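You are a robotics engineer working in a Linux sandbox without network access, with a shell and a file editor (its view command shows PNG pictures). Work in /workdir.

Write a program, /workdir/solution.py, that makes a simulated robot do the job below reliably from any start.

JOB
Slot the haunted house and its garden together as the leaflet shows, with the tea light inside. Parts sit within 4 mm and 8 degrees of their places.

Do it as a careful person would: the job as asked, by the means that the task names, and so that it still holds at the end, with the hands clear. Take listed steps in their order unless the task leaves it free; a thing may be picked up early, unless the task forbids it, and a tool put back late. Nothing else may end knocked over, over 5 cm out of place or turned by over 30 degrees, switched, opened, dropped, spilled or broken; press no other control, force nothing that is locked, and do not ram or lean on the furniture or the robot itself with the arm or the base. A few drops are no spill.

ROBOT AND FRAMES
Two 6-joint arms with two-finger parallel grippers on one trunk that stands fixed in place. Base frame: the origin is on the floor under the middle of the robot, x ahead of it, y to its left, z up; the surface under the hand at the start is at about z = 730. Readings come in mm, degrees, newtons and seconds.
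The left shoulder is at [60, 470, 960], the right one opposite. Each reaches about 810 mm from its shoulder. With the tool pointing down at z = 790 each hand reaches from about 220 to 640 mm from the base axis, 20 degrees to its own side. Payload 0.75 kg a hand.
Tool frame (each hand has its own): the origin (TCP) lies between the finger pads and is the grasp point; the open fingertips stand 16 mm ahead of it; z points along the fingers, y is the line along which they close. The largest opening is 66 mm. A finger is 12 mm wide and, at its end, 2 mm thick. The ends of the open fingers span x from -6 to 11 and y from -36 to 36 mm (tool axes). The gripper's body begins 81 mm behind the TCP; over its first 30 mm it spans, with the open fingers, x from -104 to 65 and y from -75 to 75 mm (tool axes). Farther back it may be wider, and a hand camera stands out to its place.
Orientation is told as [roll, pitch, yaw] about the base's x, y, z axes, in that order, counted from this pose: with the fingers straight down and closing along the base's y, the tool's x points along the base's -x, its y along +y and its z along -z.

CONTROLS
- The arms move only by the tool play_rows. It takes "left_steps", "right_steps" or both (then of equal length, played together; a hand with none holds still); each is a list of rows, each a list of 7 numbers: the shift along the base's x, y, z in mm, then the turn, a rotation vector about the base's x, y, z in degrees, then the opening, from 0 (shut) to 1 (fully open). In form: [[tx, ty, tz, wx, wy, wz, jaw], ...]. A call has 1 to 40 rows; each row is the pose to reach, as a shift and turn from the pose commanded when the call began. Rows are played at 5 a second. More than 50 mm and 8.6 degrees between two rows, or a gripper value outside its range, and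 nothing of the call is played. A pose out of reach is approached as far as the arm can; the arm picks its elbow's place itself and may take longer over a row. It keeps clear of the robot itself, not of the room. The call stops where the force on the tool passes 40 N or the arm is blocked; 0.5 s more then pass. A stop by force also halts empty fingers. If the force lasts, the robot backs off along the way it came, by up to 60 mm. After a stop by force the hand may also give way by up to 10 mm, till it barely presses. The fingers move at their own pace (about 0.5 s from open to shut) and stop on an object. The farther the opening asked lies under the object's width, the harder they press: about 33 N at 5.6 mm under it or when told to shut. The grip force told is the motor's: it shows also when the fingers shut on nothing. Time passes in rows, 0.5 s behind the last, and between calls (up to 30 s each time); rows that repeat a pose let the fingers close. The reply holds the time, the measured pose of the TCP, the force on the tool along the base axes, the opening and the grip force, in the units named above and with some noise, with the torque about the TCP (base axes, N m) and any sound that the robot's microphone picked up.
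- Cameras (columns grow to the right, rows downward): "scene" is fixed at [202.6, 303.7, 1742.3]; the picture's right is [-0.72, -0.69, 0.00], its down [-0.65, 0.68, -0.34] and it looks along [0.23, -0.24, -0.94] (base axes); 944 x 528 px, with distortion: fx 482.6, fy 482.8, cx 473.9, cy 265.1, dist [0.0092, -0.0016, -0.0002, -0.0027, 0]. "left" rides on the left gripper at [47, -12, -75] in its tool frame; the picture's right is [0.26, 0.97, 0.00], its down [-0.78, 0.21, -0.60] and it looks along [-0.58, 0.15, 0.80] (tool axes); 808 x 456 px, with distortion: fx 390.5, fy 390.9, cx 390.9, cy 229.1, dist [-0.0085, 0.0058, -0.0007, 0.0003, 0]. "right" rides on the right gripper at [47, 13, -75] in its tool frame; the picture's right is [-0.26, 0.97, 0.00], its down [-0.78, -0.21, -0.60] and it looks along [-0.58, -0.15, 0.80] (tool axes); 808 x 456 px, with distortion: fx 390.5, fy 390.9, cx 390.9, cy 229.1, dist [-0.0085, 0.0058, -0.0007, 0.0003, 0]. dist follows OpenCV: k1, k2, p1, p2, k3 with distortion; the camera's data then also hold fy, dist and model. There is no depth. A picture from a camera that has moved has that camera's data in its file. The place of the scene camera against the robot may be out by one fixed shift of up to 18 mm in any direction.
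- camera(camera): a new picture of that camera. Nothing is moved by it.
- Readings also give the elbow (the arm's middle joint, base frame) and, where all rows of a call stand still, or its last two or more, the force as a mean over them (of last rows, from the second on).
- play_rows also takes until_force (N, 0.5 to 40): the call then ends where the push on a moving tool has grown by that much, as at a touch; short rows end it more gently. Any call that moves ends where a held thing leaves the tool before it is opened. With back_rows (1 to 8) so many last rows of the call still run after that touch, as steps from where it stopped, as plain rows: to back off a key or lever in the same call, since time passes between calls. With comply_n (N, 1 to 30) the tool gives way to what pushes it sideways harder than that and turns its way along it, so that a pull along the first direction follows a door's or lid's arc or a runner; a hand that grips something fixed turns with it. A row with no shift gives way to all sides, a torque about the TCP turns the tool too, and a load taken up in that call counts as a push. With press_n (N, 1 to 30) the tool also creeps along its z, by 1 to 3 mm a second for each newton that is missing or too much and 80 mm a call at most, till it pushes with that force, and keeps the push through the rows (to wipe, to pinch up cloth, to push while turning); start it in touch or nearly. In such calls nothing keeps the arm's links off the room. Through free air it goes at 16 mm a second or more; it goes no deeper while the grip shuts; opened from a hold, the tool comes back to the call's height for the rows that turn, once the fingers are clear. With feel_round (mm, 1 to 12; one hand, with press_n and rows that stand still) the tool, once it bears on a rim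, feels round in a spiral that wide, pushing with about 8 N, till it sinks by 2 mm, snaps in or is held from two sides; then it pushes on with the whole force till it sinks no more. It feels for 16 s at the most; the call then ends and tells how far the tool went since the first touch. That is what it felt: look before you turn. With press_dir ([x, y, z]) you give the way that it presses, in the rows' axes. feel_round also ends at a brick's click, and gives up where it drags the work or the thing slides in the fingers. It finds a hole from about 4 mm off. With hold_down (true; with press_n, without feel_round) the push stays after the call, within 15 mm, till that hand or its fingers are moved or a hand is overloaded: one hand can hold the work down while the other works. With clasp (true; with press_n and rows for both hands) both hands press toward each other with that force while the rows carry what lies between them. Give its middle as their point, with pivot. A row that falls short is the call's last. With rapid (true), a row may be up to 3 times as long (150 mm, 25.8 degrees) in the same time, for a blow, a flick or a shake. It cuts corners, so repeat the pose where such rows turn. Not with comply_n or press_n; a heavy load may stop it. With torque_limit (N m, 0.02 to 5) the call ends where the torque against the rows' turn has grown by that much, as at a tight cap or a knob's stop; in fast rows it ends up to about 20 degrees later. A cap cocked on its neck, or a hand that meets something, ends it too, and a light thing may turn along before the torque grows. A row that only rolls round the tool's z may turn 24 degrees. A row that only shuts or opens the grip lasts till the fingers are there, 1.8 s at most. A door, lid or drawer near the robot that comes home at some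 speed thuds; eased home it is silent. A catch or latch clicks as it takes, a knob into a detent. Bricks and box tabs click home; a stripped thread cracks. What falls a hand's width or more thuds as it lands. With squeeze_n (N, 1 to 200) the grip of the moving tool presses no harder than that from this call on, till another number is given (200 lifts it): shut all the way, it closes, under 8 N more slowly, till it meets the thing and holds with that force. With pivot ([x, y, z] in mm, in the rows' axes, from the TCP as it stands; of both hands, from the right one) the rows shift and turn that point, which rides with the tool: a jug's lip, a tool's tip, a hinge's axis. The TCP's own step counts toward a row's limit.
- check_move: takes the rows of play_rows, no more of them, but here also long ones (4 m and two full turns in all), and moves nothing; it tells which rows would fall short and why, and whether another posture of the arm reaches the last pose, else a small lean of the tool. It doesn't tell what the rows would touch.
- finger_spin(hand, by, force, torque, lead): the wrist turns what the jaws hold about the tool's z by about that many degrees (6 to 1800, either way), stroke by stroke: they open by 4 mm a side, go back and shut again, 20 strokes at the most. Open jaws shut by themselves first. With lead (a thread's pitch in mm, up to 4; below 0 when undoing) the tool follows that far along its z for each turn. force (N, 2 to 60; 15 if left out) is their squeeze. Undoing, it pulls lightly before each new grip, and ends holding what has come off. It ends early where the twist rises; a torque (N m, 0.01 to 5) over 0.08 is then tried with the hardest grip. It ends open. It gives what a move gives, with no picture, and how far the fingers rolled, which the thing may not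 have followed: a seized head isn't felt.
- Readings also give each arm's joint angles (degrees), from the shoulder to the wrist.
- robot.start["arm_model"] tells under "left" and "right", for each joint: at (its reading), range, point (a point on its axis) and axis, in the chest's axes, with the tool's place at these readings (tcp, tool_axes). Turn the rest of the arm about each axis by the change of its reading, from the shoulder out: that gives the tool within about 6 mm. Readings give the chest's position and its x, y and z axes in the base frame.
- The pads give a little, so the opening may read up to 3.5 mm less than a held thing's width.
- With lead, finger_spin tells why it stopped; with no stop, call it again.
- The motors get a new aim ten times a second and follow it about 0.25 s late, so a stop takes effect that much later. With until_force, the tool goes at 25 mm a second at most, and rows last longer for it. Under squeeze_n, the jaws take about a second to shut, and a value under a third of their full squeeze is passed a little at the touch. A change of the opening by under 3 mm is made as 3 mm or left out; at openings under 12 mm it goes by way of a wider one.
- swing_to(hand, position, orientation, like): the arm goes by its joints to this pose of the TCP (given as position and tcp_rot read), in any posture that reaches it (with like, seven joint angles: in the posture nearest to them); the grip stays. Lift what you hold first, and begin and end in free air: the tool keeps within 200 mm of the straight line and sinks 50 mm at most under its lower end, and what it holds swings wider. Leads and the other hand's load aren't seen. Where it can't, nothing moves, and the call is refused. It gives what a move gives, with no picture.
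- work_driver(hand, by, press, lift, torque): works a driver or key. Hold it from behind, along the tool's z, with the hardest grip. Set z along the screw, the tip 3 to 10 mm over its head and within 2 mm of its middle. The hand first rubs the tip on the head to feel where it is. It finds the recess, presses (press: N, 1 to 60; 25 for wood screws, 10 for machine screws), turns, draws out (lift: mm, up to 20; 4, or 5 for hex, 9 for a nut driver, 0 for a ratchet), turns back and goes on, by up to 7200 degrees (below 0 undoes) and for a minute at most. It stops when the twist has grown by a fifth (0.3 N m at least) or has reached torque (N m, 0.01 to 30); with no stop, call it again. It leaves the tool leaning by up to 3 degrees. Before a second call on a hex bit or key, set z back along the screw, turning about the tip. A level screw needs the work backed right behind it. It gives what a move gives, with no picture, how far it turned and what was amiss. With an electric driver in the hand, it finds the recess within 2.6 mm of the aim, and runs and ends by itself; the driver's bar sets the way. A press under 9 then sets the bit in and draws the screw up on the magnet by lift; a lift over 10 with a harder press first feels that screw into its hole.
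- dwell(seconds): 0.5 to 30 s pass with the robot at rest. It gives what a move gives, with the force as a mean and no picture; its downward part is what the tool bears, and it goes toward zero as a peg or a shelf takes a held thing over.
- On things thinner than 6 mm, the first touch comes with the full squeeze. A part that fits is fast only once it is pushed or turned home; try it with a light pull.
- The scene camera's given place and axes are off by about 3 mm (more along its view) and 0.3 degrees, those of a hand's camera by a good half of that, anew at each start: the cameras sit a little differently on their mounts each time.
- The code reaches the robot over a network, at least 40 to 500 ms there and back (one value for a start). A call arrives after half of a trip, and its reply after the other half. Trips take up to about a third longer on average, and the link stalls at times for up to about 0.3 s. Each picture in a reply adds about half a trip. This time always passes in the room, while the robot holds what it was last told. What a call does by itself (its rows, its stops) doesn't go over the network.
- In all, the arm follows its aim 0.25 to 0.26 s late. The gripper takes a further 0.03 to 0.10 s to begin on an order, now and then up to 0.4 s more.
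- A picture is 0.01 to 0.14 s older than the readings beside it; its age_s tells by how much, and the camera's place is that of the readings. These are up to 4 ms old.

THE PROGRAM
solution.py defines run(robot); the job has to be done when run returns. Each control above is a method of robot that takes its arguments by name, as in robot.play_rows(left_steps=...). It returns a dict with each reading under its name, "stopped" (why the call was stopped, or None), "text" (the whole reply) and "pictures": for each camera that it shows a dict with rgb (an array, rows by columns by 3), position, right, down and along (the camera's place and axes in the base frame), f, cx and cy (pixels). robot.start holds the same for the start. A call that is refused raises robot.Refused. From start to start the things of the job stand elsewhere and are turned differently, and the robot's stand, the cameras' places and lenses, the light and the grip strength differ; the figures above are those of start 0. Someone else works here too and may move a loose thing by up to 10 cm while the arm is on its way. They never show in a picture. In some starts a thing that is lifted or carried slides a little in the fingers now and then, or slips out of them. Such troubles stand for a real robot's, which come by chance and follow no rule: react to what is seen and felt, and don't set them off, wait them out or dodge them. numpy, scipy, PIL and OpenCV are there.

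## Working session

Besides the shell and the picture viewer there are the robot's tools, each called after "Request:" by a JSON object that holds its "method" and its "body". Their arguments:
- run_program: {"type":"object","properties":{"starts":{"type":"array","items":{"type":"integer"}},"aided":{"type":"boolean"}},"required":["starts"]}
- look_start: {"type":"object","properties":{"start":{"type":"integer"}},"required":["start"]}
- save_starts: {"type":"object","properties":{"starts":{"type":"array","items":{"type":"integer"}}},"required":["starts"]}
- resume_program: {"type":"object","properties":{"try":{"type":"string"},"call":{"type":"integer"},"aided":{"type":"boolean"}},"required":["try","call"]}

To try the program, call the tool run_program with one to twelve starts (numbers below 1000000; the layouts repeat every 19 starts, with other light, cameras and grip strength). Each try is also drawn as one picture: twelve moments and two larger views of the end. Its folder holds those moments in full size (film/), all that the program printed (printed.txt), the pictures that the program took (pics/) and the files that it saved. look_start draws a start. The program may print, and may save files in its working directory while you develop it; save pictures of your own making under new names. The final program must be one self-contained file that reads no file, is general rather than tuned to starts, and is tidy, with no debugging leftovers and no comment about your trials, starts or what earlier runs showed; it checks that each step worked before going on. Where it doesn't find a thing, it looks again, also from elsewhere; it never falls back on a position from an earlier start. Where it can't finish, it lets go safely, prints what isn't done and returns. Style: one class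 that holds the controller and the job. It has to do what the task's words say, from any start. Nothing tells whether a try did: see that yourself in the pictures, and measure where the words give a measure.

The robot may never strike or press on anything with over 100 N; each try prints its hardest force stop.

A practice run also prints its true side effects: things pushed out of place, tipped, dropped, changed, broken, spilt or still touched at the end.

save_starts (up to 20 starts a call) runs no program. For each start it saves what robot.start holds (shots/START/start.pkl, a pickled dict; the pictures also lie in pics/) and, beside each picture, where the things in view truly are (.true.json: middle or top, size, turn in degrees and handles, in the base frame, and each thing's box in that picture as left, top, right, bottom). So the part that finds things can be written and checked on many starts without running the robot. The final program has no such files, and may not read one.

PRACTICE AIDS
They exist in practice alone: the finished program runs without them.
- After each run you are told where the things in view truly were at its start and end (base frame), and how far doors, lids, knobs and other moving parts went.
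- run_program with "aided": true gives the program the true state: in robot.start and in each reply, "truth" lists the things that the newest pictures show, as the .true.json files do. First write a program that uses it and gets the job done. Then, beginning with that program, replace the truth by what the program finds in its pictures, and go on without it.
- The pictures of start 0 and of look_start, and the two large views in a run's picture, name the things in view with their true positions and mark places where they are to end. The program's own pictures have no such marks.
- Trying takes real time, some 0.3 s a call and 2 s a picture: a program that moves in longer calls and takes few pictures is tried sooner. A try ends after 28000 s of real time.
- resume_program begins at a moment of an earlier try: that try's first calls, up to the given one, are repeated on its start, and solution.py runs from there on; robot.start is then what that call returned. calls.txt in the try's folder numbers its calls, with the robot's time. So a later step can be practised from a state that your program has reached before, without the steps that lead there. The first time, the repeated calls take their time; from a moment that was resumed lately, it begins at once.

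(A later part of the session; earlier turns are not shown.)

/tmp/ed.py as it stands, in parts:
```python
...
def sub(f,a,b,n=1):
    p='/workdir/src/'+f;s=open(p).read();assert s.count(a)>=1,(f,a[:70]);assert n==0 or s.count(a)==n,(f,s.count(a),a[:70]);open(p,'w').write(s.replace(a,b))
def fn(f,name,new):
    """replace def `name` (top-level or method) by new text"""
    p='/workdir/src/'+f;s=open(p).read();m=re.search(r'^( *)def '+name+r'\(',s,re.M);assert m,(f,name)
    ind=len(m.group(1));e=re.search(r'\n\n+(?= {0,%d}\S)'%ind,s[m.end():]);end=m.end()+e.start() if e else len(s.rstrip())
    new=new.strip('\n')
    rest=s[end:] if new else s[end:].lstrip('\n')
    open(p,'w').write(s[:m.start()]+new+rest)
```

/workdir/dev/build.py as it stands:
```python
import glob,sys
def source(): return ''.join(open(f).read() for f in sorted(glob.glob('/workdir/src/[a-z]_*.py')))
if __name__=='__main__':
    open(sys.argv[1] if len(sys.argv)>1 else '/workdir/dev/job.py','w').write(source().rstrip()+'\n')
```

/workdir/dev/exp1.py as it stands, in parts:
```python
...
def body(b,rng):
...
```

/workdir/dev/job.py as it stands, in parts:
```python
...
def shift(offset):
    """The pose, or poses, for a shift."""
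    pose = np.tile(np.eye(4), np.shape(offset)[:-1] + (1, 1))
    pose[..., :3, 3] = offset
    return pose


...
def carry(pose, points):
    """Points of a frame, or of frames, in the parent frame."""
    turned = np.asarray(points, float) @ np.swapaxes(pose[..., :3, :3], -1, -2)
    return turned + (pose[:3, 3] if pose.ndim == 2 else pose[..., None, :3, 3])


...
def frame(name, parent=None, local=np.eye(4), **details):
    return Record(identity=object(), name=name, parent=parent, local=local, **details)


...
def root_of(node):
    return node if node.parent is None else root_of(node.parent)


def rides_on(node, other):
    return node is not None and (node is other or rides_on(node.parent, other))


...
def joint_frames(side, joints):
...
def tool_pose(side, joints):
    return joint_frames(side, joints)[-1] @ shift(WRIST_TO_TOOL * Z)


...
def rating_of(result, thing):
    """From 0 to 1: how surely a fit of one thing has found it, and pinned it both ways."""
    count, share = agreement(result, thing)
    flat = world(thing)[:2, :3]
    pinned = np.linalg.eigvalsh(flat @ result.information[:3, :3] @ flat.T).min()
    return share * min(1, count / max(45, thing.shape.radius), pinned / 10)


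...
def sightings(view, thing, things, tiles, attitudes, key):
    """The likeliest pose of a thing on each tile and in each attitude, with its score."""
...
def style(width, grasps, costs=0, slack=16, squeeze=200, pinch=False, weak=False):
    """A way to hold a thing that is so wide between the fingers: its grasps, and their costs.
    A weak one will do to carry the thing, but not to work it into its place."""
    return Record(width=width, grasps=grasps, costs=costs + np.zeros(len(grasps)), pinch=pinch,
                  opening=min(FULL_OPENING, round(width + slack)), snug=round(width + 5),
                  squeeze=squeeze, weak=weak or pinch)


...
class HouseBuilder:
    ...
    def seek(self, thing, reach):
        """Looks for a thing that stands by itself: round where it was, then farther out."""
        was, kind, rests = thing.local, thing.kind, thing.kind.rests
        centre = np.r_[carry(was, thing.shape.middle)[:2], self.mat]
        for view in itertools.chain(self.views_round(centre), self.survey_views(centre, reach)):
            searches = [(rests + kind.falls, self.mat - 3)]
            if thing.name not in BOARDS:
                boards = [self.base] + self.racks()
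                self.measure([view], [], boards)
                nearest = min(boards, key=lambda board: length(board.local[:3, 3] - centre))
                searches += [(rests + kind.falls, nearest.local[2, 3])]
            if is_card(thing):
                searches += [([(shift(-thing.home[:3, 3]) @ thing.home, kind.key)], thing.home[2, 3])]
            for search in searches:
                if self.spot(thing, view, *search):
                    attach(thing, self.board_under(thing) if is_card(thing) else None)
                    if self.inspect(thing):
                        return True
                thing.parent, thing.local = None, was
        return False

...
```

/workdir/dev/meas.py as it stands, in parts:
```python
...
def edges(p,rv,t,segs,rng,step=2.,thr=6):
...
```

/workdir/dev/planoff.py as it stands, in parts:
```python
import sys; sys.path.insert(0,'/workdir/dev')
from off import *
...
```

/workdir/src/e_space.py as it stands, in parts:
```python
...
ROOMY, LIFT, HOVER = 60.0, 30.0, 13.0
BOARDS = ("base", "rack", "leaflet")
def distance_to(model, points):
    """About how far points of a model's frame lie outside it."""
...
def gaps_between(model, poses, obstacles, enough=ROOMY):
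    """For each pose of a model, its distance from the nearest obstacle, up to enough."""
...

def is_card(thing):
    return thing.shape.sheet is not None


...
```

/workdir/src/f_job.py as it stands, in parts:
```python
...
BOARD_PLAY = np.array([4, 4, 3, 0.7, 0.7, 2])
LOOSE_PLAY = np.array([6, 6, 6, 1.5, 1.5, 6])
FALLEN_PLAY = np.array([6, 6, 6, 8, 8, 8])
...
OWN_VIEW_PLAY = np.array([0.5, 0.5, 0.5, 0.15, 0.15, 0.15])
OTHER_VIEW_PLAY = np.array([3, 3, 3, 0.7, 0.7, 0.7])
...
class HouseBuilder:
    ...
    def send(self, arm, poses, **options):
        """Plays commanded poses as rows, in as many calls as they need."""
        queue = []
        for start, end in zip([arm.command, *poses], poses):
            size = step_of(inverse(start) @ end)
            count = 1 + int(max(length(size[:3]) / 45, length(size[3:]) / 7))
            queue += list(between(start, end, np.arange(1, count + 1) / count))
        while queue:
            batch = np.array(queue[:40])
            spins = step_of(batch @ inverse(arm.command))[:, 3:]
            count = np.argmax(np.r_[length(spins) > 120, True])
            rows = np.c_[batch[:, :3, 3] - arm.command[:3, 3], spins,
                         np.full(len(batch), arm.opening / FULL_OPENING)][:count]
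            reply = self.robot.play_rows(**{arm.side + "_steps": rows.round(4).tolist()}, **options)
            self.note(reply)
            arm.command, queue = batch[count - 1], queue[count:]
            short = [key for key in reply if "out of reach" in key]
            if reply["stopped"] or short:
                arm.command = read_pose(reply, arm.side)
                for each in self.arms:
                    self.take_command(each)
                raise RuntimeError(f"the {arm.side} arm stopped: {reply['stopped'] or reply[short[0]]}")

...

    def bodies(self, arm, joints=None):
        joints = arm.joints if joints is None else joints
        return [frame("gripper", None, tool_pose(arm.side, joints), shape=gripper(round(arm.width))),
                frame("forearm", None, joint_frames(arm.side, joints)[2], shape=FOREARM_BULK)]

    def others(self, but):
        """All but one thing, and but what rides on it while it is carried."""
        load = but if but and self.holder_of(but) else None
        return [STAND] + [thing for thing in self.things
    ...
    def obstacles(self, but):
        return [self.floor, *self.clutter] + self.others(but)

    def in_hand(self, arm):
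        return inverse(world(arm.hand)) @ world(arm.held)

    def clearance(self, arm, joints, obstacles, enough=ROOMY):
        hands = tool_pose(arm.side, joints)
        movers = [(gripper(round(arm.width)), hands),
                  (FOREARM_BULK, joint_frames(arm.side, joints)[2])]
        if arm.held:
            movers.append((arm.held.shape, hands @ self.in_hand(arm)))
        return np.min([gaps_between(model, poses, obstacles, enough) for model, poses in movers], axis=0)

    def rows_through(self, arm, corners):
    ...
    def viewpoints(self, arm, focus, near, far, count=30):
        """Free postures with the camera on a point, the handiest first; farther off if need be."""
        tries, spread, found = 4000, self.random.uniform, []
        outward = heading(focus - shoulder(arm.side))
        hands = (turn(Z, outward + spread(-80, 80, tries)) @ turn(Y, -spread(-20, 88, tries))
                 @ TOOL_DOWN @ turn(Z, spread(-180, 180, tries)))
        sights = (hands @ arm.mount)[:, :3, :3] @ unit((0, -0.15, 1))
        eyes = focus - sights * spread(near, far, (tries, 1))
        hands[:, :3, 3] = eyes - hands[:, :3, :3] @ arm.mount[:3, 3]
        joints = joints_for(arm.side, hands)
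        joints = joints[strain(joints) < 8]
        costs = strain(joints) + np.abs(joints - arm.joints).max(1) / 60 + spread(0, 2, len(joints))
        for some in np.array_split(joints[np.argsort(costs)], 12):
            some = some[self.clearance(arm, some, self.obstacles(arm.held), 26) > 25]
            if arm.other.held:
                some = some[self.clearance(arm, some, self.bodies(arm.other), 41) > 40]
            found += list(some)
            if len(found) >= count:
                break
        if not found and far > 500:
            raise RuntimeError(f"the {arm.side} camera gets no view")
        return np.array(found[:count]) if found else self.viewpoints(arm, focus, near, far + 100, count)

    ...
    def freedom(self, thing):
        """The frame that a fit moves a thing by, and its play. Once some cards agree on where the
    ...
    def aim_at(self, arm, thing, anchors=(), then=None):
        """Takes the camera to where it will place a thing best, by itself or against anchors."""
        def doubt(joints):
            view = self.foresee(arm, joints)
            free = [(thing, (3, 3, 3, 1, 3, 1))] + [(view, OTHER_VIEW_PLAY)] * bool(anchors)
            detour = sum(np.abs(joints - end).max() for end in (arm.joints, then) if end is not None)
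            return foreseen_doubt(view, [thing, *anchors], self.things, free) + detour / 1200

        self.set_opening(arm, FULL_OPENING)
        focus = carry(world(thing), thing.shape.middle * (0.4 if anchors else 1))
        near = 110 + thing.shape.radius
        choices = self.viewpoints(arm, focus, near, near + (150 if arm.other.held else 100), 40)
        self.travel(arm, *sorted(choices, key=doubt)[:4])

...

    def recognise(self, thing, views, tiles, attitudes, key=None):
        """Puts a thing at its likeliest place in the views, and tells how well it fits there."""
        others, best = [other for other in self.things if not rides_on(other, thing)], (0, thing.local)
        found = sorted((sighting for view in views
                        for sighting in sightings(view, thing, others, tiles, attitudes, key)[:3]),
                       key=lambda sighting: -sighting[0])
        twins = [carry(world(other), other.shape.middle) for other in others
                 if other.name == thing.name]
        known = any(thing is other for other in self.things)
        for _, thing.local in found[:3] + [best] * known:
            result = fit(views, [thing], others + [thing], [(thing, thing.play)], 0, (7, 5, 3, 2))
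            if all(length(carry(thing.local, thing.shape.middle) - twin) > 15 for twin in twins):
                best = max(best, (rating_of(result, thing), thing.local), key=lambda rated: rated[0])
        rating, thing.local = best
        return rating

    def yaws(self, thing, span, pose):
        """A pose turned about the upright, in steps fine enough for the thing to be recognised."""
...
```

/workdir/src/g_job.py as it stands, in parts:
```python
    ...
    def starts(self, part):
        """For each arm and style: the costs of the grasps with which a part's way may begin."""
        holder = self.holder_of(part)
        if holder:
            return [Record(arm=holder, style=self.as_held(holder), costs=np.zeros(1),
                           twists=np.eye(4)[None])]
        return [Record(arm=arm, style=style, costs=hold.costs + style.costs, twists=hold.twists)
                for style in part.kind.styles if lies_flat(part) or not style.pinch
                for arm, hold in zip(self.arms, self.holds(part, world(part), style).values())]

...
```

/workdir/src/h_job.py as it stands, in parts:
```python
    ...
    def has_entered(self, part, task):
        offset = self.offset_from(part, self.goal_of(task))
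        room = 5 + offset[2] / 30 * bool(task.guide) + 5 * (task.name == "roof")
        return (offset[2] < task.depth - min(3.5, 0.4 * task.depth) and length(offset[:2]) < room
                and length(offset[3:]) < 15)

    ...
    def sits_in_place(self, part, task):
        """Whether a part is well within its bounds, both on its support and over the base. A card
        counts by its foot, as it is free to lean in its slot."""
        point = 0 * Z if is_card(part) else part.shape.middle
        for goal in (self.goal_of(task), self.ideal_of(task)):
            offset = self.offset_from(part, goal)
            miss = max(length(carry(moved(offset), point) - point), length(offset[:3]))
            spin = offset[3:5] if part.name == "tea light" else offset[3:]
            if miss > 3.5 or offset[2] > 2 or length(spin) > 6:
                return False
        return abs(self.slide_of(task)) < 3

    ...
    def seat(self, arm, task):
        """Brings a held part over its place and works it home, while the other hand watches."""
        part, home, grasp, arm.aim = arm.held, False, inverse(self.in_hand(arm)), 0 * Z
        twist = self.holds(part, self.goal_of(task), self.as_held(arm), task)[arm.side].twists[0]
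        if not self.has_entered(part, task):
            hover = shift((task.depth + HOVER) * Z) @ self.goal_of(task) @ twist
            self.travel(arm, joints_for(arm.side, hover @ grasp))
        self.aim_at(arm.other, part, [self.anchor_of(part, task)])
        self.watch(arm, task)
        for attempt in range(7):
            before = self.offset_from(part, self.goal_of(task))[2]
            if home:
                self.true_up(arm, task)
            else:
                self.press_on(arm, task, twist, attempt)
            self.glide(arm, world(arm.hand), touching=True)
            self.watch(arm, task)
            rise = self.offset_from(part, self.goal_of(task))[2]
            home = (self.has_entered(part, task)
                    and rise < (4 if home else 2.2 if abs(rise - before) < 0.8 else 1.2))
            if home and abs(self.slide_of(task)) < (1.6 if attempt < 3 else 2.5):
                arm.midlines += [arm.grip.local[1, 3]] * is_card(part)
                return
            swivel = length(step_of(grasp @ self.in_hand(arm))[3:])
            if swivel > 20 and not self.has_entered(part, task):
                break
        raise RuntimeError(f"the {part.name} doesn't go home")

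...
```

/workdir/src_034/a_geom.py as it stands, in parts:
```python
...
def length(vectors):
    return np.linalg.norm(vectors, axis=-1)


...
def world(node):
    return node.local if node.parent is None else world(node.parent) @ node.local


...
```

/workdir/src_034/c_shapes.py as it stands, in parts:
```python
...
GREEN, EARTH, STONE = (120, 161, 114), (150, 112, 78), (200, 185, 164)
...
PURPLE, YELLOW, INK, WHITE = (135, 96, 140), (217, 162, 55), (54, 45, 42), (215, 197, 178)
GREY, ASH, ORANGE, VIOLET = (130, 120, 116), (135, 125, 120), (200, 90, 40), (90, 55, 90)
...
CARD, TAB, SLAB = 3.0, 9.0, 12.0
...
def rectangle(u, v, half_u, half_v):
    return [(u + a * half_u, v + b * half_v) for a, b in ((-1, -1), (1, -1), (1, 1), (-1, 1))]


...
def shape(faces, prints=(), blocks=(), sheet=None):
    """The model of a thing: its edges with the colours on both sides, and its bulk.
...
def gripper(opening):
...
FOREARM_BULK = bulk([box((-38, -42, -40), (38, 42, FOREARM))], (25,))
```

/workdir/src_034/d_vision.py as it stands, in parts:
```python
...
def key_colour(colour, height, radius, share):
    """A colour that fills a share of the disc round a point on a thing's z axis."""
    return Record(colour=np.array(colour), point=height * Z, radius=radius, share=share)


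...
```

```bash
cd /workdir; python3 - <<'E'
import sys; sys.path.insert(0,'/workdir/dev')
from ed import *
sub('g_job.py','''        """For each arm and style: the costs of the grasps with which a part's way may begin."""
''','''        """For each arm and style: the costs of the grasps with which a part's way may begin.
        Those of pinches are varied, so that one that slips isn't tried over and over."""
''')
sub('g_job.py','''        return [Record(arm=arm, style=style, costs=hold.costs + style.costs, twists=hold.twists)
''','''        return [Record(arm=arm, style=style, twists=hold.twists,
                       costs=hold.costs + style.costs + style.pinch * self.random.uniform(0, 3))
''')
sub('h_job.py','''            home = (self.has_entered(part, task)
                    and rise < (4 if home else 2.2 if abs(rise - before) < 0.8 else 1.2))
''','''            bound = 4 if home else 2.2 + attempt / 6 if abs(rise - before) < 0.8 else 1.2
            home = self.has_entered(part, task) and rise < bound
''')
sub('h_job.py','miss > 3.5 or offset[2] > 2 or','miss > 3.5 or offset[2] > 2.5 or')
E
cat src/a_geom.py src/b_arm.py
```

```text
"""Slots a card haunted house and its garden together, as its leaflet shows.

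Lengths are in mm and angles in degrees. Every thing, hand and camera is a
frame in one tree. Edge models of the things are fitted to the pictures of the
hand cameras, which places the things and calibrates the arms. One hand sets a
part while the other watches; a part that no single arm can both fetch and set
changes hands on its way.
"""
import collections
import contextlib
import functools
import itertools
from types import SimpleNamespace as Record

import cv2
import numpy as np
from scipy.optimize import least_squares
from scipy.spatial import ConvexHull
from scipy.spatial.transform import Rotation

# ------------------------------------------------------------------ geometry

X, Y, Z = np.eye(3)


def length(vectors):
    return np.linalg.norm(vectors, axis=-1)


def unit(vectors):
    return np.asarray(vectors, float) / length(vectors)[..., None]


def shift(offset):
    """The pose, or poses, for a shift."""
    pose = np.tile(np.eye(4), np.shape(offset)[:-1] + (1, 1))
    pose[..., :3, 3] = offset
    return pose


def turn(axis, degrees):
    """The pose, or poses, for a turn about a unit axis."""
    x, y, z = axis
    cross = np.array([[0, -z, y, 0], [z, 0, -x, 0], [-y, x, 0, 0], [0, 0, 0, 0]])
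    angle = np.radians(degrees)[..., None, None]
    return np.eye(4) + np.sin(angle) * cross + (1 - np.cos(angle)) * (cross @ cross)


def moved(step):
    """The pose for a shift and a rotation vector."""
    pose = shift(step[:3])
    pose[:3, :3] = cv2.Rodrigues(np.radians(np.asarray(step[3:], float)))[0]
    return pose


def step_of(pose):
    """The shift and the rotation vector of a pose, or of poses."""
    spin = Rotation.from_matrix(pose[..., :3, :3]).as_rotvec(degrees=True)
    return np.concatenate([pose[..., :3, 3], spin], axis=-1)


inverse = np.linalg.inv


def carry(pose, points):
    """Points of a frame, or of frames, in the parent frame."""
    turned = np.asarray(points, float) @ np.swapaxes(pose[..., :3, :3], -1, -2)
    return turned + (pose[:3, 3] if pose.ndim == 2 else pose[..., None, :3, 3])


def from_axes(x, y, z, origin=(0, 0, 0)):
    left, _, right = np.linalg.svd(np.array([x, y, z], float).T)
    pose = shift(origin)
    pose[:3, :3] = left @ right
    return pose


def about(point, pose):
    """The same turn, made about a point."""
    return shift(point) @ pose @ shift(-np.asarray(point, float))


def between(start, end, shares):
    """Poses on the straight way from one pose to another."""
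    step = step_of(inverse(start) @ end)
    return np.array([start @ moved(step * share) for share in shares])


def staged(stages, rows):
    """Rows of numbers that pass through stages, each in its given row."""
    return np.array([np.interp(np.arange(rows[-1] + 1), rows, values) for values in zip(*stages)]).T


def grid(*axes):
    return np.stack(np.meshgrid(*axes, indexing="ij"), axis=-1).reshape(-1, len(axes))


def heading(vectors):
    return np.degrees(np.arctan2(vectors[..., 1], vectors[..., 0]))


def angle_between(a, b):
    return np.degrees(np.arccos(np.clip((unit(a) * unit(b)).sum(-1), -1, 1)))


def frame(name, parent=None, local=np.eye(4), **details):
    return Record(identity=object(), name=name, parent=parent, local=local, **details)


def world(node):
    return node.local if node.parent is None else world(node.parent) @ node.local


def root_of(node):
    return node if node.parent is None else root_of(node.parent)


def rides_on(node, other):
    return node is not None and (node is other or rides_on(node.parent, other))


def attach(node, parent):
    """Hangs a frame under another one, or under none, without moving it."""
    pose = world(node)
    node.parent = parent
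    node.local = pose if parent is None else inverse(world(parent)) @ pose


# ---------------------------------------------------------------------- arms

MIRROR = {"left": -1, "right": 1}
TOOL_DOWN = np.diag([-1.0, 1.0, -1.0, 1.0])
UPPER_ARM, FOREARM, WRIST_TO_TOOL = np.array([59.55, 0, 300]), 300.0, 199.8
JOINT_LOW = np.array([-100, -90, 24, -165, 14, -168])
JOINT_HIGH = np.array([120, 66, 165, 165, 118, 168])
# (joint that carries it, kg, place in that joint's frame)
MASSES = [(1, 0.8, (39, 0, 195)), (2, 0.75, (0, 0, 165)), (5, 0.75, (-20, 0, 95))]
SAG, LOAD_STICTION = np.array([[0, 0.15, 0.18, 0.4, 0, 0], [0, 0.1, 0.12, 0, 0, 0]])
STICTION = np.array([0.1, 0.15, 0.15, 0.22, 0.3, 0.2])
FULL_OPENING, FINGERTIP = 66.0, 16.0


def shoulder(side):
    return np.array([60.0, -470.0 * MIRROR[side], 960.0])


def joint_axes(side):
    roll = MIRROR[side] * Z
    return roll, Y, Y, roll, Y, roll


def joint_frames(side, joints):
    offsets = shoulder(side), 0 * Z, UPPER_ARM, FOREARM * Z, 0 * Z, 0 * Z
    frames, pose = [], np.eye(4)
    for offset, axis, angle in zip(offsets, joint_axes(side), np.moveaxis(joints, -1, 0)):
        pose = pose @ shift(offset) @ turn(axis, angle)
        frames.append(pose)
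    return frames


def tool_pose(side, joints):
    return joint_frames(side, joints)[-1] @ shift(WRIST_TO_TOOL * Z)


def joints_for(side, poses):
    """The joint angles for tool poses, elbow up; NaN where out of reach."""
    wrist = poses[..., :3, 3] - WRIST_TO_TOOL * poses[..., :3, 2] - shoulder(side)
    span, upper = length(wrist), length(UPPER_ARM)
    span = np.where(span < upper + FOREARM + 3, np.minimum(span, upper + FOREARM - 0.01), span)
    crook = np.degrees(np.arctan2(UPPER_ARM[0], UPPER_ARM[2]))
    with np.errstate(invalid="ignore"):
        bend = np.arccos((span ** 2 - upper ** 2 - FOREARM ** 2) / (2 * upper * FOREARM))
        rise = np.arccos((span ** 2 + upper ** 2 - FOREARM ** 2) / (2 * upper * span))
    waist, elbow = heading(wrist), np.degrees(bend) + crook
    lift = angle_between(wrist, Z) - np.degrees(rise) - crook
    rest = turn(Y, -lift - elbow) @ turn(Z, -waist) @ poses
    twist, pitch = heading(rest[..., :3, 2]), angle_between(rest[..., :3, 2], Z)
    roll = heading(rest[..., 2, :2] * (-1, 1))
    sign = MIRROR[side]
    return np.stack([sign * waist, lift, elbow, sign * twist, pitch, sign * roll], axis=-1)


def joint_room(joints):
    """How far the joints are from their nearest limit; below zero beyond it."""
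    room = np.minimum(joints - JOINT_LOW, JOINT_HIGH - joints).min(-1)
    short_of_forearm = 95 + 1.2 * np.maximum(0, 150 - np.abs(joints[..., 5])) - joints[..., 4]
    return np.nan_to_num(np.minimum(room, short_of_forearm), nan=-99.0)


def strain(joints):
    """A cost for postures near the limits or at full stretch; infinite well beyond the limits."""
    room, stretch = joint_room(joints), np.maximum(0, 46 - joints[..., 2]) / 7
    cost = (np.maximum(0, 24 - room) / 14) ** 2 + (np.maximum(0, 5 - room) / 3) ** 2 + stretch ** 2
    return np.where(room > -4, cost, np.inf)


def gravity_loads(side, joints):
    """The torque of the arm's own weight on each joint, in N m."""
    frames = joint_frames(side, joints)
    loads = np.zeros(np.shape(joints))
    for carrier, mass, place in MASSES:
        centre = frames[carrier][..., :3, :] @ (*place, 1)
        for j, axis in enumerate(joint_axes(side)[:carrier + 1]):
            lever, hinge = centre - frames[j][..., :3, 3], frames[j][..., :3, :3] @ axis
            moment = lever[..., 0] * hinge[..., 1] - lever[..., 1] * hinge[..., 0]
            loads[..., j] += 0.00981 * mass * moment
    return loads


def joint_errors(side, calibration, joints):
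    """How far the links stand from the motors' readings: offsets, and flex under load."""
    return calibration[:6] + calibration[6:12] * gravity_loads(side, joints)


def joint_lag(side, joints, ways):
    """How far the soft joints rest from their command after moving the given ways (-1 to 1)."""
    loads = gravity_loads(side, joints)
    return SAG * loads - ways * (STICTION + LOAD_STICTION * np.abs(loads))


def read_pose(reply, side):
    pose = shift(reply[side + "_position"])
    pose[:3, :3] = Rotation.from_euler("xyz", reply[side + "_tcp_rot"], degrees=True).as_matrix()
    return pose @ TOOL_DOWN


def picture_pose(picture):
    return from_axes(picture["right"], picture["down"], picture["along"], picture["position"])
```

```bash
cd /workdir; cat src/d_vision.py
```

```text
# -------------------------------------------------------------------- vision

TILE = 90.0
TONE_AXES = np.array([[0.7, 6.5, 0], [0.7, -6.5, -4.5], [0.7, 0, 4.5]], np.float32)


def tone(rgb):
    """Colour in units in which light and shade count for little."""
    return np.log(np.asarray(rgb, np.float32) + 22) @ TONE_AXES


def likeness(a, b):
    gap = a - b
    return np.fmax(0, np.square(4 / (4 + np.einsum("...k,...k", gap, gap))))


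def lit(colours, rise):
    """The tones of faces whose normals point upward by that share."""
    return tone(colours * np.interp(rise, (-1, 0, 1), (0.42, 0.6, 1.0))[..., None])


def make_view(picture, pose, gain, robot_bodies):
    """A picture with its camera's frame, and with the blocks of the robot in that frame."""
    lens = np.array([[picture["f"], 0, picture["cx"]], [0, picture["fy"], picture["cy"]], Z])
    plain = cv2.undistort(np.asarray(picture["rgb"]), lens, np.array(picture["dist"], float))
    rgb = cv2.GaussianBlur(plain.astype(np.float32), (0, 0), 0.6) / np.float32(gain)
    return frame("view", None, pose, lens=lens, rgb=rgb, tones=tone(rgb),
                 size=np.array(rgb.shape[1::-1]), screens=screens_for(pose, robot_bodies))


def screens_for(pose, robot_bodies):
    screens = [planes @ inverse(world(body)) @ pose
               for body in robot_bodies for planes in body.shape.blocks]
    return [planes for planes in screens if planes[:, 3].max() > 2]


def pixels(view, points):
    seen = carry(inverse(world(view)), points)
    depth = np.maximum(seen[..., 2:], 1e-3)
    return seen[..., :2] / depth * np.diag(view.lens)[:2] + view.lens[:2, 2]


def in_frame(view, spots, border=4):
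    inside = (spots > border) & (spots < view.size - border)
    return inside[..., 0] & inside[..., 1]


def behind_block(eye, points, planes, margin):
    """Whether the lines from the eye to the points pass through a convex block."""
    start = planes[:, :3] @ eye + planes[:, 3] - margin
    end = planes[:, :3] @ points.T + (planes[:, 3:] - margin)
    front = start > 0
    hidden = (end[front] <= 0).all(0)
    with np.errstate(all="ignore"):
        share = start[:, None] / (start[:, None] - end[:, hidden])
    leave = np.where(end[~front][:, hidden] > 0, share[~front], 1).min(0, initial=1)
    hidden[hidden] = share[front].max(0, initial=0) < leave
    return hidden


def behind_sheet(eye, points, sheet, margin):
    hidden = np.zeros(len(points), bool)
    for face in (-CARD / 2, CARD / 2):
        with np.errstate(all="ignore"):
            share = (face - eye[1]) / (points[:, 1] - eye[1])
            hit = eye + share[:, None] * (points - eye)
        short = (share > 0) & ((1 - share) * length(points - eye) > 0.6)
        hidden |= short & (on_sheet(sheet, hit[:, 0], hit[:, 2]) > -margin)
    return hidden


def hidden_by_things(eye, points, things, own=None):
    hidden, rays = np.zeros(len(points), bool), unit(points - eye)
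    for thing in things:
        pose, model = world(thing), thing.shape
        to_middle = carry(pose, model.middle) - eye
        near = (rays @ to_middle) ** 2 > to_middle @ to_middle - (model.radius + 2) ** 2
        near &= ~hidden
        if near.any():
            back, margin = inverse(pose), -0.3 if thing is own else 0.7
            ends = carry(back, eye), carry(back, points[near])
            for planes in model.blocks:
                hidden[near] |= behind_block(*ends, planes, margin)
            if model.sheet is not None:
                hidden[near] |= behind_sheet(*ends, model.sheet, margin)
    return hidden


def hidden_by_robot(view, points):
    seen, hidden = carry(inverse(world(view)), points), np.zeros(len(points), bool)
    for planes in view.screens:
        hidden |= behind_block(0 * Z, seen, planes, 0.5)
    return hidden


def expected_edges(view, thing, things, stride=1):
    """The edge points of a thing that a view should show, with the tones on both sides."""
    model, pose, camera, focal = thing.shape, world(thing), world(view), view.lens[0, 0]
    own, ahead, normals, breadths, colours = (values[::stride] for values in (
        model.points, model.along, model.normals, model.breadths, model.colours))
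    points, to_eye = carry(pose, own), carry(inverse(pose), camera[:3, 3]) - own
    distance = length(to_eye)
    facing = np.einsum("nsk,nk->ns", normals, to_eye) / distance[:, None]
    wide = (facing > 0.06) & (facing * breadths * focal / distance[:, None] > 2.2)
    tones = np.where(wide[..., None], lit(colours, normals @ pose[2, :3]), np.nan)
    spots = pixels(view, points)
    along = pixels(view, carry(pose, own + ahead)) - spots
    stretch = length(along)
    keep = np.flatnonzero(
        ~np.isnan(tones).all((1, 2)) & (likeness(tones[:, 0], tones[:, 1]) < 0.7)
        & (stretch * distance / focal > 0.25) & in_frame(view, spots))
    keep = keep[~hidden_by_robot(view, points[keep])]
    keep = keep[~hidden_by_things(camera[:3, 3], points[keep], things, thing)]
    return Record(view=view, thing=thing, points=own[keep], spots=spots[keep],
                  across=along[keep, ::-1] * (-1, 1) / stretch[keep, None],
                  tones=tones[keep].astype(np.float32), weight=np.minimum(1, stretch[keep]))


def sample(image, spots):
    spots = spots.astype(np.float32)
    return cv2.remap(image, spots[..., 0], spots[..., 1], cv2.INTER_LINEAR,
                     borderMode=cv2.BORDER_REPLICATE)


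def contrast(tones, before, after):
    """How much better the tones on the two sides of an edge fit than they would if swapped."""
    left, right = tones[..., 0, :], tones[..., 1, :]
    known = np.maximum(1, (~np.isnan(tones[..., 0])).sum(-1))
    return (likeness(before, left) - likeness(after, left)
            + likeness(after, right) - likeness(before, right)) / known


def match_edges(edges, reach):
    """Seeks each edge point across its edge, up to so many pixels off."""
    offsets = np.arange(-reach - 1.5, reach + 1.6, 0.5)
    rgb = sample(edges.view.rgb, edges.spots[:, None] + edges.across[:, None] * offsets[:, None])
    tones, offsets = tone(rgb), offsets[3:-3]
    slope = length(rgb[:, 4:-2] - rgb[:, 2:-4])
    peak = np.zeros(slope.shape, bool)
    peak[:, 1:-1] = (slope[:, 1:-1] >= slope[:, :-2]) & (slope[:, 1:-1] > slope[:, 2:])
    sides, own = (tones[:, :-6], tones[:, 6:]), np.nanmean(edges.tones, axis=1, keepdims=True)
    faint = (slope > 6) & (np.minimum(*(likeness(own, side) for side in sides)) > 0.6)
    score = peak * (slope > 3) * np.maximum(contrast(edges.tones[:, None], *sides),
                                            faint * (0.12 + slope / 600))
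    best = np.clip((score * (1 - 0.3 * (offsets / reach) ** 2)).argmax(1), 1, len(offsets) - 2)
    rows = np.arange(len(best))
    before, top, after = (slope[rows, best + k] for k in (-1, 0, 1))
    fine = np.clip(0.25 * (before - after) / (before - 2 * top + after - 1e-6), -0.5, 0.5)
    edges.found = edges.spots + edges.across * (offsets[best] + fine)[:, None]
    edges.matched = score[rows, best] > 0.12


def evenly(count, most):
    return np.linspace(0, count - 1, min(most, count)).astype(int)


def edge_scores(view, spots, across, tones, gap):
    """How well edges fit at each of several sets of spots."""
    before, after = (sample(view.tones, spots + side * gap * across) for side in (-1, 1))
    shown = in_frame(view, spots) & ~np.isnan(before[..., 0] + after[..., 0])
    return (contrast(tones, before, after) * shown).mean(-1)


def best_offset(view, edge_sets, reach):
    """The shift in the picture at which the expected edges fit best."""
    spots, across, tones = (np.concatenate([getattr(edges, key) for edges in edge_sets])
                            for key in ("spots", "across", "tones"))
    best, pitch, some = np.zeros(2), max(1.0, reach / 12), evenly(len(spots), 200)
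    for span, step in ((reach, pitch), (pitch, 1.0))[:1 + (pitch > 1)]:
        offsets = best + grid(*[np.arange(-span, span + 0.1, step)] * 2)
        scores = edge_scores(view, spots[some] + offsets[:, None], across[some], tones[some],
                             1 + step / 2)
        best = offsets[scores.argmax()]
    return best


def edge_equations(edges, nodes):
    """How far each edge point misses, and how steps of the free frames would move it."""
    view, camera = edges.view, world(edges.view)
    points = carry(world(edges.thing), edges.points)
    seen = carry(inverse(camera), points)
    edges.miss = ((edges.found - pixels(view, points)) * edges.across).sum(1)
    across = edges.across * np.diag(view.lens)[:2]
    pull = np.c_[across, -(across * seen[:, :2]).sum(1) / seen[:, 2]] / seen[:, 2:]
    slopes = np.zeros((len(points), len(nodes), 6))
    for k, node in enumerate(nodes):
        sign = rides_on(edges.thing, node) - rides_on(view, node)
        if sign:
            pose = world(node)
            local = pull @ camera[:3, :3].T @ pose[:3, :3]
            lever = np.radians(np.cross(carry(inverse(pose), points), local))
            slopes[:, k] = sign * np.c_[local, lever]
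    return slopes.reshape(len(points), -1)


def fit(views, targets, things, free, search=0, reaches=(6, 4, 2.5, 2)):
    """Moves the free frames until the targets' edges lie on those in the views.

    free lists (frame, how far it may be out along and about its own axes).
    """
    nodes, starts = [node for node, _ in free], [node.local for node, _ in free]
    prior = np.concatenate([doubt for _, doubt in free]).astype(float) ** -2
    for stage, reach in enumerate(reaches):
        edge_sets = []
        for view in views:
            shown = [expected_edges(view, thing, things) for thing in targets]
            shown = [edges for edges in shown if len(edges.spots)]
            for _, group in itertools.groupby(shown, lambda edges: id(root_of(edges.thing))):
                group = list(group)
                wide = search and not stage and sum(len(edges.spots) for edges in group) > 25
                offset = best_offset(view, group, search) if wide else 0
                for edges in group:
                    edges.spots = edges.spots + offset
                    match_edges(edges, reach)
            edge_sets += shown
        for repeat in range(4):
            scale = search if search and not stage and not repeat else max(0.5, reach / 4)
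            gone = [step_of(inverse(start) @ node.local) for start, node in zip(starts, nodes)]
            information, pull = np.diag(prior), -prior * np.concatenate(gone)
            for edges in edge_sets:
                slopes = edge_equations(edges, nodes)
                weight = edges.matched * edges.weight / (1 + (edges.miss / scale) ** 2)
                information += slopes.T @ (slopes * weight[:, None])
                pull += slopes.T @ (weight * edges.miss)
            for node, step in zip(nodes, np.linalg.solve(information, pull).reshape(-1, 6)):
                node.local = node.local @ moved(step)
    return Record(edges=edge_sets, information=information)


def hits_of(result, thing=None, view=None):
    """Which of the expected edge points a fit found: of one thing or all, in one view or all."""
    return np.concatenate([np.zeros(0, bool)] + [
        edges.matched & (np.abs(edges.miss) < 1.1) for edges in result.edges
        if (thing is None or edges.thing is thing) and (view is None or edges.view is view)])


def agreement(result, thing=None, view=None):
    """How many of the expected edge points a fit found, and their share."""
    hits = hits_of(result, thing, view)
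    return hits.sum(), hits.sum() / max(1, len(hits))


def rating_of(result, thing):
    """From 0 to 1: how surely a fit of one thing has found it, and pinned it both ways."""
    count, share = agreement(result, thing)
    flat = world(thing)[:2, :3]
    pinned = np.linalg.eigvalsh(flat @ result.information[:3, :3] @ flat.T).min()
    return share * min(1, count / max(45, thing.shape.radius), pinned / 10)


def foreseen_doubt(view, targets, things, free):
    """How unsure the first free frame would be after a fit to a view, in mm."""
    information = np.diag(np.concatenate([doubt for _, doubt in free]).astype(float) ** -2)
    for thing in targets:
        edges = expected_edges(view, thing, things)
        if len(edges.spots):
            edges.found = edges.spots
            slopes = edge_equations(edges, [node for node, _ in free])
            information += slopes.T @ (slopes * edges.weight[:, None])
    return np.sqrt(np.diag(inverse(information))[:6] @ (1, 1, 1, 0.4, 0.4, 0.4))


def without_robot(view):
    """The same view, blank where the robot is in the way."""
    spots = grid(*[np.arange(4, size, 8) for size in view.size[::-1]], [1])[:, (1, 0, 2)]
    hidden = hidden_by_robot(view, carry(world(view), 250 * unit(spots @ inverse(view.lens).T)))
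    hidden = hidden.reshape(view.size[1] // 8, -1).astype(np.uint8)
    hidden = cv2.resize(hidden, view.size, interpolation=cv2.INTER_NEAREST)[..., None]
    tones = np.where(hidden, np.float32(np.nan), view.tones)
    return frame("view", None, world(view), lens=view.lens, size=view.size, tones=tones, screens=[])


def key_colour(colour, height, radius, share):
    """A colour that fills a share of the disc round a point on a thing's z axis."""
    return Record(colour=np.array(colour), point=height * Z, radius=radius, share=share)


def shows_key(view, poses, key):
    keyed = np.max([likeness(view.tones[::2, ::2], lit(key.colour, rise)) for rise in (0, 1)], 0)
    sums, points = cv2.integral(np.uint8(keyed > 0.55)), carry(poses, [key.point])[:, 0]
    spots = pixels(view, points)
    half = key.radius * view.lens[0, 0] / length(points - world(view)[:3, 3])[:, None]
    (left, top), (right, bottom) = (
        (np.clip(spots + side * half, 0, view.size) / 2).astype(int).T for side in (-1, 1))
    count = sums[bottom, right] - sums[top, right] - sums[bottom, left] + sums[top, left]
    return count > key.share * half[:, 0] ** 2


def sightings(view, thing, things, tiles, attitudes, key):
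    """The likeliest pose of a thing on each tile and in each attitude, with its score."""
    view, model, found = without_robot(view), thing.shape, []
    pitch, stride = max(3.0, model.radius / 25), 1 + len(model.points) // 250
    shifts = grid(*[np.arange(-TILE / 2, TILE / 2 + 1, pitch)] * 2, [0])
    places = np.asarray(tiles)[:, None] + shifts
    middles = places + carry(attitudes[0], model.middle)
    vacancies = in_frame(view, pixels(view, middles), -model.radius / 2)
    if key:
        vacancies[vacancies] = shows_key(view, shift(places[vacancies]) @ attitudes[0], key)
    for other in things:
        least = 0 if other.name in BOARDS else 3
        vacancies[vacancies] = distance_to(
            other.shape, carry(inverse(world(other)), middles[vacancies])) > least
    for own, vacant in zip(places, vacancies):
        centre = own[vacant].mean(0) if vacant.any() else None
        for attitude in attitudes if vacant.any() else ():
            thing.local = shift(centre) @ attitude
            edges = expected_edges(view, thing, things + [thing], stride)
            if len(edges.spots) * stride > 20:
                gap = 0.5 + 0.7 * pitch * view.lens[0, 0] / length(centre - view.local[:3, 3])
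                kept = own[vacant]
                for count, most in ((14, 50), (70, 1))[len(kept) < 70:]:
                    some = evenly(len(edges.spots), count)
                    spots = pixels(view, carry(attitude, edges.points[some]) + kept[:, None])
                    scores = edge_scores(view, spots, edges.across[some], edges.tones[some], gap)
                    kept = kept[np.argsort(-scores)[:most]]
                found.append((scores.max() * np.sqrt(edges.weight.sum()), shift(kept[0]) @ attitude))
    return sorted(found, key=lambda sighting: -sighting[0])
```

```bash
cd /workdir; python3 dev/build.py; for d in runs/034_*; do sed 's/  */ /g;s/\[ /[/g' $d/trace.txt | grep -a 'DROP\|SEEK\|TRUTH\|GAVEUP' | awk -v r=${d: -3} '/DROP/{d=$0;t=""} /TRUTH/{t=$0} /SEEK.*False/{ if(d!=p){print r,d; print "   ",t; print "   ",$0; p=d}}' | cut -c1-220; done
```

```text
121  1210 c489 DROP gravestone 18 22 [480. 93. 795. 2. -2. -90.]
     1237 c503 TRUTH [('gravestone', [486.0, 94.0, 776.0], -86.0, 14), ('gravestone', [481.0, 41.0, 768.0], 89.0, 0)]
     1306 c515 SEEK gravestone False [476.7 100.1 748.6 1.9 -2. -89.8] normal [0. 0.04 1. ]
121  1530 c600 DROP ghost 7 12 [482. -165. 839. -0. -0. -90.]
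     1548 c614 TRUTH [('card ghost', [482.0, -209.0, 772.0], -90.0, 85)]
     1662 c629 SEEK ghost False [480.5 -137.8 748.6 0.3 -0. -90.1] normal [-0. 0. 1.]
122  996 c373 DROP tower 19 36 [403. -118. 939. -8. 28. 50.]
     1019 c387 TRUTH [('tower', [414.0, -84.0, 795.0], -37.0, 37)]
     1076 c399 SEEK tower False [431.6 -89.6 752.2 -5.1 24.8 63. ] normal [-0.38 0.14 0.91]
127  450 c161 DROP door wall 3 23 [618. 148. 829. -2. -3. 91.]
     473 c175 TRUTH [('door wall', [566.0, 147.0, 792.0], -90.0, 50)]
     549 c189 SEEK door wall False [607.4 170.3 749.7 -2.2 -3.3 91. ] normal [0.01 -0.06 1. ]
128  878 c354 DROP bat 3 21 [543. -316. 822. -2. -1. 89.]
     1023 c419 TRUTH [('roof', [504.0, 81.0, 836.0], -88.0, 19)]
     1089 c432 SEEK roof False [494.6 80.2 803.2 3.9 4. 91.1] normal [-0. 0.09 1. ]
128  1479 c581 DROP black tree 6 14 [577. -137. 841. 1. 1. -89.]
     1505 c599 TRUTH [('black tree', [515.0, -138.0, 764.0], -73.0, 78)]
     1561 c616 SEEK black tree False [545.8 -87.2 749.2 0.6 0.5 -88.6] normal [-0.01 0. 1. ]
129  1356 c476 DROP brown tree 21 27 [504. -56. 917. -4. 4. 9.]
     1382 c490 TRUTH [('brown tree', [532.0, -54.0, 860.0], 178.0, 32)]
     1424 c502 SEEK brown tree False [493.5 -26.2 742.3 0.5 -0.1 0.5] normal [0. 0.01 1. ]
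```

```bash
cd /workdir; awk 'length>100 {print FILENAME":"FNR": "$0}' src/*.py
```

```text
src/c_shapes.py:188:     epitaph = [(rectangle(0, v, half, 0.7), INK, GREY) for v, half in ((11, 10), (15.5, 8), (20, 10))]
src/d_vision.py:316:                 found.append((scores.max() * np.sqrt(edges.weight.sum()), shift(kept[0]) @ attitude))
src/e_space.py:15:         gaps.append(np.hypot(np.maximum(np.abs(points[..., 1]) - CARD / 2, 0), np.maximum(beside, 0)))
src/e_space.py:30:             found = distance_to(obstacle.shape, carry(relative[chunk[rows]], model.bunches[bunches]))
src/e_space.py:123:     """The gentle pinches by two edges that lift a card where it lies flat: a style for each width."""
src/e_space.py:222:         "base": kind(garden(), 1, [style(15.5, rims, slack=30)], key=key_colour(GREEN, 0, 70, 0.25)),
src/f_job.py:24:     thing.play = BOARD_PLAY if thing.name in BOARDS else FALLEN_PLAY if is_card(thing) else LOOSE_PLAY
src/f_job.py:59:             arm.width, arm.angles = reply[arm.side + "_grip_width"], reply[arm.side + "_joint angles"]
src/f_job.py:94:                 raise RuntimeError(f"the {arm.side} arm stopped: {reply['stopped'] or reply[short[0]]}")
src/f_job.py:132:         return [frame("gripper", None, tool_pose(arm.side, joints), shape=gripper(round(arm.width))),
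src/f_job.py:153:         return np.min([gaps_between(model, poses, obstacles, enough) for model, poses in movers], axis=0)
src/f_job.py:248:         return np.array(found[:count]) if found else self.viewpoints(arm, focus, near, far + 100, count)
src/f_job.py:272:             detour = sum(np.abs(joints - end).max() for end in (arm.joints, then) if end is not None)
src/f_job.py:286:         targets = sorted((thing for thing in self.things if any(rides_on(thing, root) for root in roots)),
src/f_job.py:289:             (view, OWN_VIEW_PLAY if view.side == views[0].side else OTHER_VIEW_PLAY) for view in views[1:]]
src/f_job.py:303:         others, best = [other for other in self.things if not rides_on(other, thing)], (0, thing.local)
src/f_job.py:313:                 best = max(best, (rating_of(result, thing), thing.local), key=lambda rated: rated[0])
src/f_job.py:335:         around = (spots + np.array([(30, 0, 0), (-30, 0, 0), (0, 30, 0), (0, -30, 0), (0, 0, 70)])[:, None])
src/f_job.py:411:                     found.append((weights @ step_of(inverse(cameras @ seen) @ base_at(values))[..., None]).ravel())
src/f_job.py:495:             askew = angle_between(cameras[:, :3, 2], wanted) + 40 * (1 - np.abs(cameras[:, :3, 0] @ rack.local[:3, 1]))
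src/f_job.py:521:                      if distance_to(board.shape, carry(inverse(board.local), spot[None])) < 0), None)
src/f_job.py:549:                 self.floor, self.clutter = floor_at(self.mat), list(map(clutter_beside, self.racks()))
src/g_job.py:78:                     best = Record(cost=totals.min(), start=start, index=k, take=take, posture=posture)
src/g_job.py:89:         mat = shift(np.c_[shares * pairs[0] + (1 - shares) * pairs[1], np.full(400, self.mat + foot)])
src/g_job.py:101:                 if other.name == "fence" and other is not task and other.number not in self.set_parts
src/g_job.py:133:             offer("straight", Record(cost=costs.min(), start=start, index=costs.argmin(), task=task))
src/g_job.py:169:             way, size = between(board.local, pose, (0.3, 0.6, 1)), step_of(inverse(board.local) @ pose)
src/g_job.py:201:         pose, effort = min([(self.base.local, 0), *self.board_moves(self.base, range(-24, 25, 12))], key=cost)
src/g_job.py:213:         for rack.local, effort in sorted(list(self.board_moves(rack, (-15, 0, 15))), key=promise)[:3]:
src/h_job.py:30:         """Whether a thing is about where it is thought to be; looks from another side if need be."""
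src/h_job.py:56:                 searches += [([(shift(-thing.home[:3, 3]) @ thing.home, kind.key)], thing.home[2, 3])]
src/h_job.py:79:         return self.named(task.guide if task.guide and not self.has_entered(part, task) else task.on)
src/h_job.py:250:             gone = shift((world(arm.hand) - start)[:3, 3] * (1, 1, 0)) @ about(start[:3, 3], turn(Z, heading(gone[:2, 0])))
src/h_job.py:572:         room = gaps_between(part.shape, shift(steps - LIFT * Z) @ world(part), self.others(part), 100)
src/h_job.py:594:         print("Not done: " + ", ".join(undone) + "." if undone else "All parts are in their places.")
```

```bash
cd /workdir; python3 - <<'E'
import sys; sys.path.insert(0,'/workdir/dev')
from ed import *
sub('c_shapes.py','''    epitaph = [(rectangle(0, v, half, 0.7), INK, GREY) for v, half in ((11, 10), (15.5, 8), (20, 10))]''','''    epitaph = [(rectangle(0, v, half, 0.7), INK, GREY)
               for v, half in ((11, 10), (15.5, 8), (20, 10))]''')
sub('d_vision.py','''                found.append((scores.max() * np.sqrt(edges.weight.sum()), shift(kept[0]) @ attitude))''','''                score = scores.max() * np.sqrt(edges.weight.sum())
                found.append((score, shift(kept[0]) @ attitude))''')
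sub('e_space.py','''        gaps.append(np.hypot(np.maximum(np.abs(points[..., 1]) - CARD / 2, 0), np.maximum(beside, 0)))''','''        before = np.abs(points[..., 1]) - CARD / 2
        gaps.append(np.hypot(np.maximum(before, 0), np.maximum(beside, 0)))''')
sub('e_space.py','''            found = distance_to(obstacle.shape, carry(relative[chunk[rows]], model.bunches[bunches]))
''','''            points = carry(relative[chunk[rows]], model.bunches[bunches])
            found = distance_to(obstacle.shape, points)
''')
sub('e_space.py','"""The gentle pinches by two edges that lift a card where it lies flat: a style for each width."""','"""The gentle pinches by two edges that lift a card from lying flat: a style for each width."""')
sub('e_space.py','''[style(15.5, rims, slack=30)], key=key_colour(GREEN, 0, 70, 0.25)),''','''[style(15.5, rims, slack=30)],
                     key=key_colour(GREEN, 0, 70, 0.25)),''')
sub('f_job.py','''    thing.play = BOARD_PLAY if thing.name in BOARDS else FALLEN_PLAY if is_card(thing) else LOOSE_PLAY''','''    if thing.name not in BOARDS:
        thing.play = FALLEN_PLAY if is_card(thing) else LOOSE_PLAY''')
sub('f_job.py','''            arm.width, arm.angles = reply[arm.side + "_grip_width"], reply[arm.side + "_joint angles"]''','''            arm.width = reply[arm.side + "_grip_width"]
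            arm.angles = reply[arm.side + "_joint angles"]''')
sub('f_job.py','''            short = [key for key in reply if "out of reach" in key]
            if reply["stopped"] or short:
''','''            trouble = reply["stopped"] or [reply[key] for key in reply if "out of reach" in key]
            if trouble:
''')
sub('f_job.py','''{reply['stopped'] or reply[short[0]]}")''','''{trouble}")''')
fn('f_job.py','bodies','''
    def bodies(self, arm, joints=None):
        """An arm's gripper and forearm as obstacles, where they are or in a given posture."""
        joints = arm.joints if joints is None else joints
        hand, elbow = tool_pose(arm.side, joints), joint_frames(arm.side, joints)[2]
        return [frame("gripper", None, hand, shape=gripper(round(arm.width))),
                frame("forearm", None, elbow, shape=FOREARM_BULK)]
''')
fn('f_job.py','clearance','''
    def clearance(self, arm, joints, obstacles, enough=ROOMY):
        """For each posture, how far an arm and its load stay from obstacles."""
        movers = [(body.shape, body.local) for body in self.bodies(arm, joints)]
        if arm.held:
            movers.append((arm.held.shape, tool_pose(arm.side, joints) @ self.in_hand(arm)))
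        return np.min([gaps_between(*mover, obstacles, enough) for mover in movers], axis=0)
''')
sub('f_job.py','''        if not found and far > 500:
            raise RuntimeError(f"the {arm.side} camera gets no view")
        return np.array(found[:count]) if found else self.viewpoints(arm, focus, near, far + 100, count)''','''        if found:
            return np.array(found[:count])
        if far > 500:
            raise RuntimeError(f"the {arm.side} camera gets no view")
        return self.viewpoints(arm, focus, near, far + 100, count)''')
sub('f_job.py','''            detour = sum(np.abs(joints - end).max() for end in (arm.joints, then) if end is not None)
''','''            detour = sum(np.abs(joints - end).max() for end in ends)
''')
sub('f_job.py','''        near = 110 + thing.shape.radius
''','''        near, ends = 110 + thing.shape.radius, [arm.joints] if then is None else [arm.joints, then]
''')
sub('f_job.py','''        targets = sorted((thing for thing in self.things if any(rides_on(thing, root) for root in roots)),
                         key=lambda thing: id(root_of(thing)))
        free = (free or [self.freedom(thing) for thing in targets]) + [
            (view, OWN_VIEW_PLAY if view.side == views[0].side else OTHER_VIEW_PLAY) for view in views[1:]]
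''','''        targets = [thing for thing in self.things if root_of(thing) in roots]
        targets.sort(key=lambda thing: id(root_of(thing)))
        free = (free or [self.freedom(thing) for thing in targets]) + [
            (view, OWN_VIEW_PLAY if view.side == views[0].side else OTHER_VIEW_PLAY)
            for view in views[1:]]
''')
E
grep -n "identity" src/*.py; python3 - <<'E'
from types import SimpleNamespace as R
import numpy as np
a=R(identity=object(),local=np.eye(4));b=R(identity=object(),local=np.eye(4))
print(a in [b,a], a==b, a in [b])
E
```

```text
src/a_geom.py:107:    return Record(identity=object(), name=name, parent=parent, local=local, **details)
True False False
```

```bash
cd /workdir; python3 - <<'E'
import sys; sys.path.insert(0,'/workdir/dev')
from ed import *
sub('a_geom.py','''**details):
    return Record(identity''','''**details):
    """A node of the tree, with its pose in its parent. It compares equal to itself alone."""
    return Record(identity''')
fn('f_job.py','recognise','''
    def recognise(self, thing, views, tiles, attitudes, key=None):
        """Puts a thing at its likeliest place in the views, and tells how well it fits there."""
        others = [other for other in self.things if not rides_on(other, thing)]
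        twins = [middle_of(other) for other in others if other.name == thing.name]
        known, rated = [thing.local] if thing in self.things else [], [(0, thing.local)]
        found = [sighting for view in views
                 for sighting in sightings(view, thing, others, tiles, attitudes, key)[:3]]
        found.sort(key=lambda sighting: -sighting[0])
        for pose in [pose for _, pose in found[:3]] + known:
            thing.local = pose
            result = fit(views, [thing], others + [thing], [(thing, thing.play)], 0, (7, 5, 3, 2))
            if all(length(middle_of(thing) - twin) > 15 for twin in twins):
                rated.append((rating_of(result, thing), thing.local))
        rating, thing.local = max(rated, key=first)
        return rating
''')
sub('a_geom.py','''inverse = np.linalg.inv


''','')
sub('a_geom.py','''X, Y, Z = np.eye(3)
''','''X, Y, Z = np.eye(3)
inverse, first = np.linalg.inv, operator.itemgetter(0)
''')
sub('a_geom.py','import itertools\n','import itertools\nimport operator\n')
sub('e_space.py','''def is_card(thing):''','''def middle_of(thing):
    return carry(world(thing), thing.shape.middle)


def is_card(thing):''')
E
grep -n "\bfirst\b" src/*.py | grep -v '"""' ; grep -n "lambda [a-z]*: -\?[a-z]*\[0\]" src/*.py; grep -n "shape.middle" src/*.py; grep -n "is other for" src/*.py
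```

```text
src/a_geom.py:25:inverse, first = np.linalg.inv, operator.itemgetter(0)
src/c_shapes.py:25:def arc(u, v, radius_u, radius_v, first, last, count):
src/c_shapes.py:26:    angles = np.radians(np.linspace(first, last, count))
src/e_space.py:134:        for first, last in itertools.product(ends[::2], ends[1::2]):
src/e_space.py:135:            width, bearing = 3 * round((last - first) / 6), inside[:, (first + 2, last - 1)]
src/e_space.py:140:                middle = strip @ shift((along[first] + along[last] + 0.5) / 2 * Y)
src/e_space.py:182:    are held in those styles, the usual one first, have a foot with that toe to go into a hole,
src/f_job.py:320:        rating, thing.local = max(rated, key=first)
src/f_job.py:540:            for first in self.survey_views(self.base.local[:3, 3] - SLAB * Z):
src/f_job.py:541:                views = [first]
src/d_vision.py:318:    return sorted(found, key=lambda sighting: -sighting[0])
src/f_job.py:314:        found.sort(key=lambda sighting: -sighting[0])
src/f_job.py:482:            for rating, part in sorted(rated, key=lambda pair: -pair[0]):
src/f_job.py:519:            best = max(best, (rating, thing.local), key=lambda rated: rated[0])
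src/h_job.py:15:            _, base.local, thing.local = max(rated, key=lambda rating: rating[0])
src/h_job.py:237:        cost, arm, handle, hold = min(options, key=lambda option: option[0])
src/e_space.py:233:    return carry(world(thing), thing.shape.middle)
src/f_job.py:281:        focus = carry(world(thing), thing.shape.middle * (0.4 if anchors else 1))
src/f_job.py:525:        spot = np.r_[carry(world(thing), thing.shape.middle)[:2], self.mat + SLAB / 2]
src/h_job.py:47:        centre = np.r_[carry(was, thing.shape.middle)[:2], self.mat]
src/h_job.py:137:        point = 0 * Z if is_card(part) else part.shape.middle
src/h_job.py:494:                    if thing.name == task.name and not any(thing is other for other in taken)),
```

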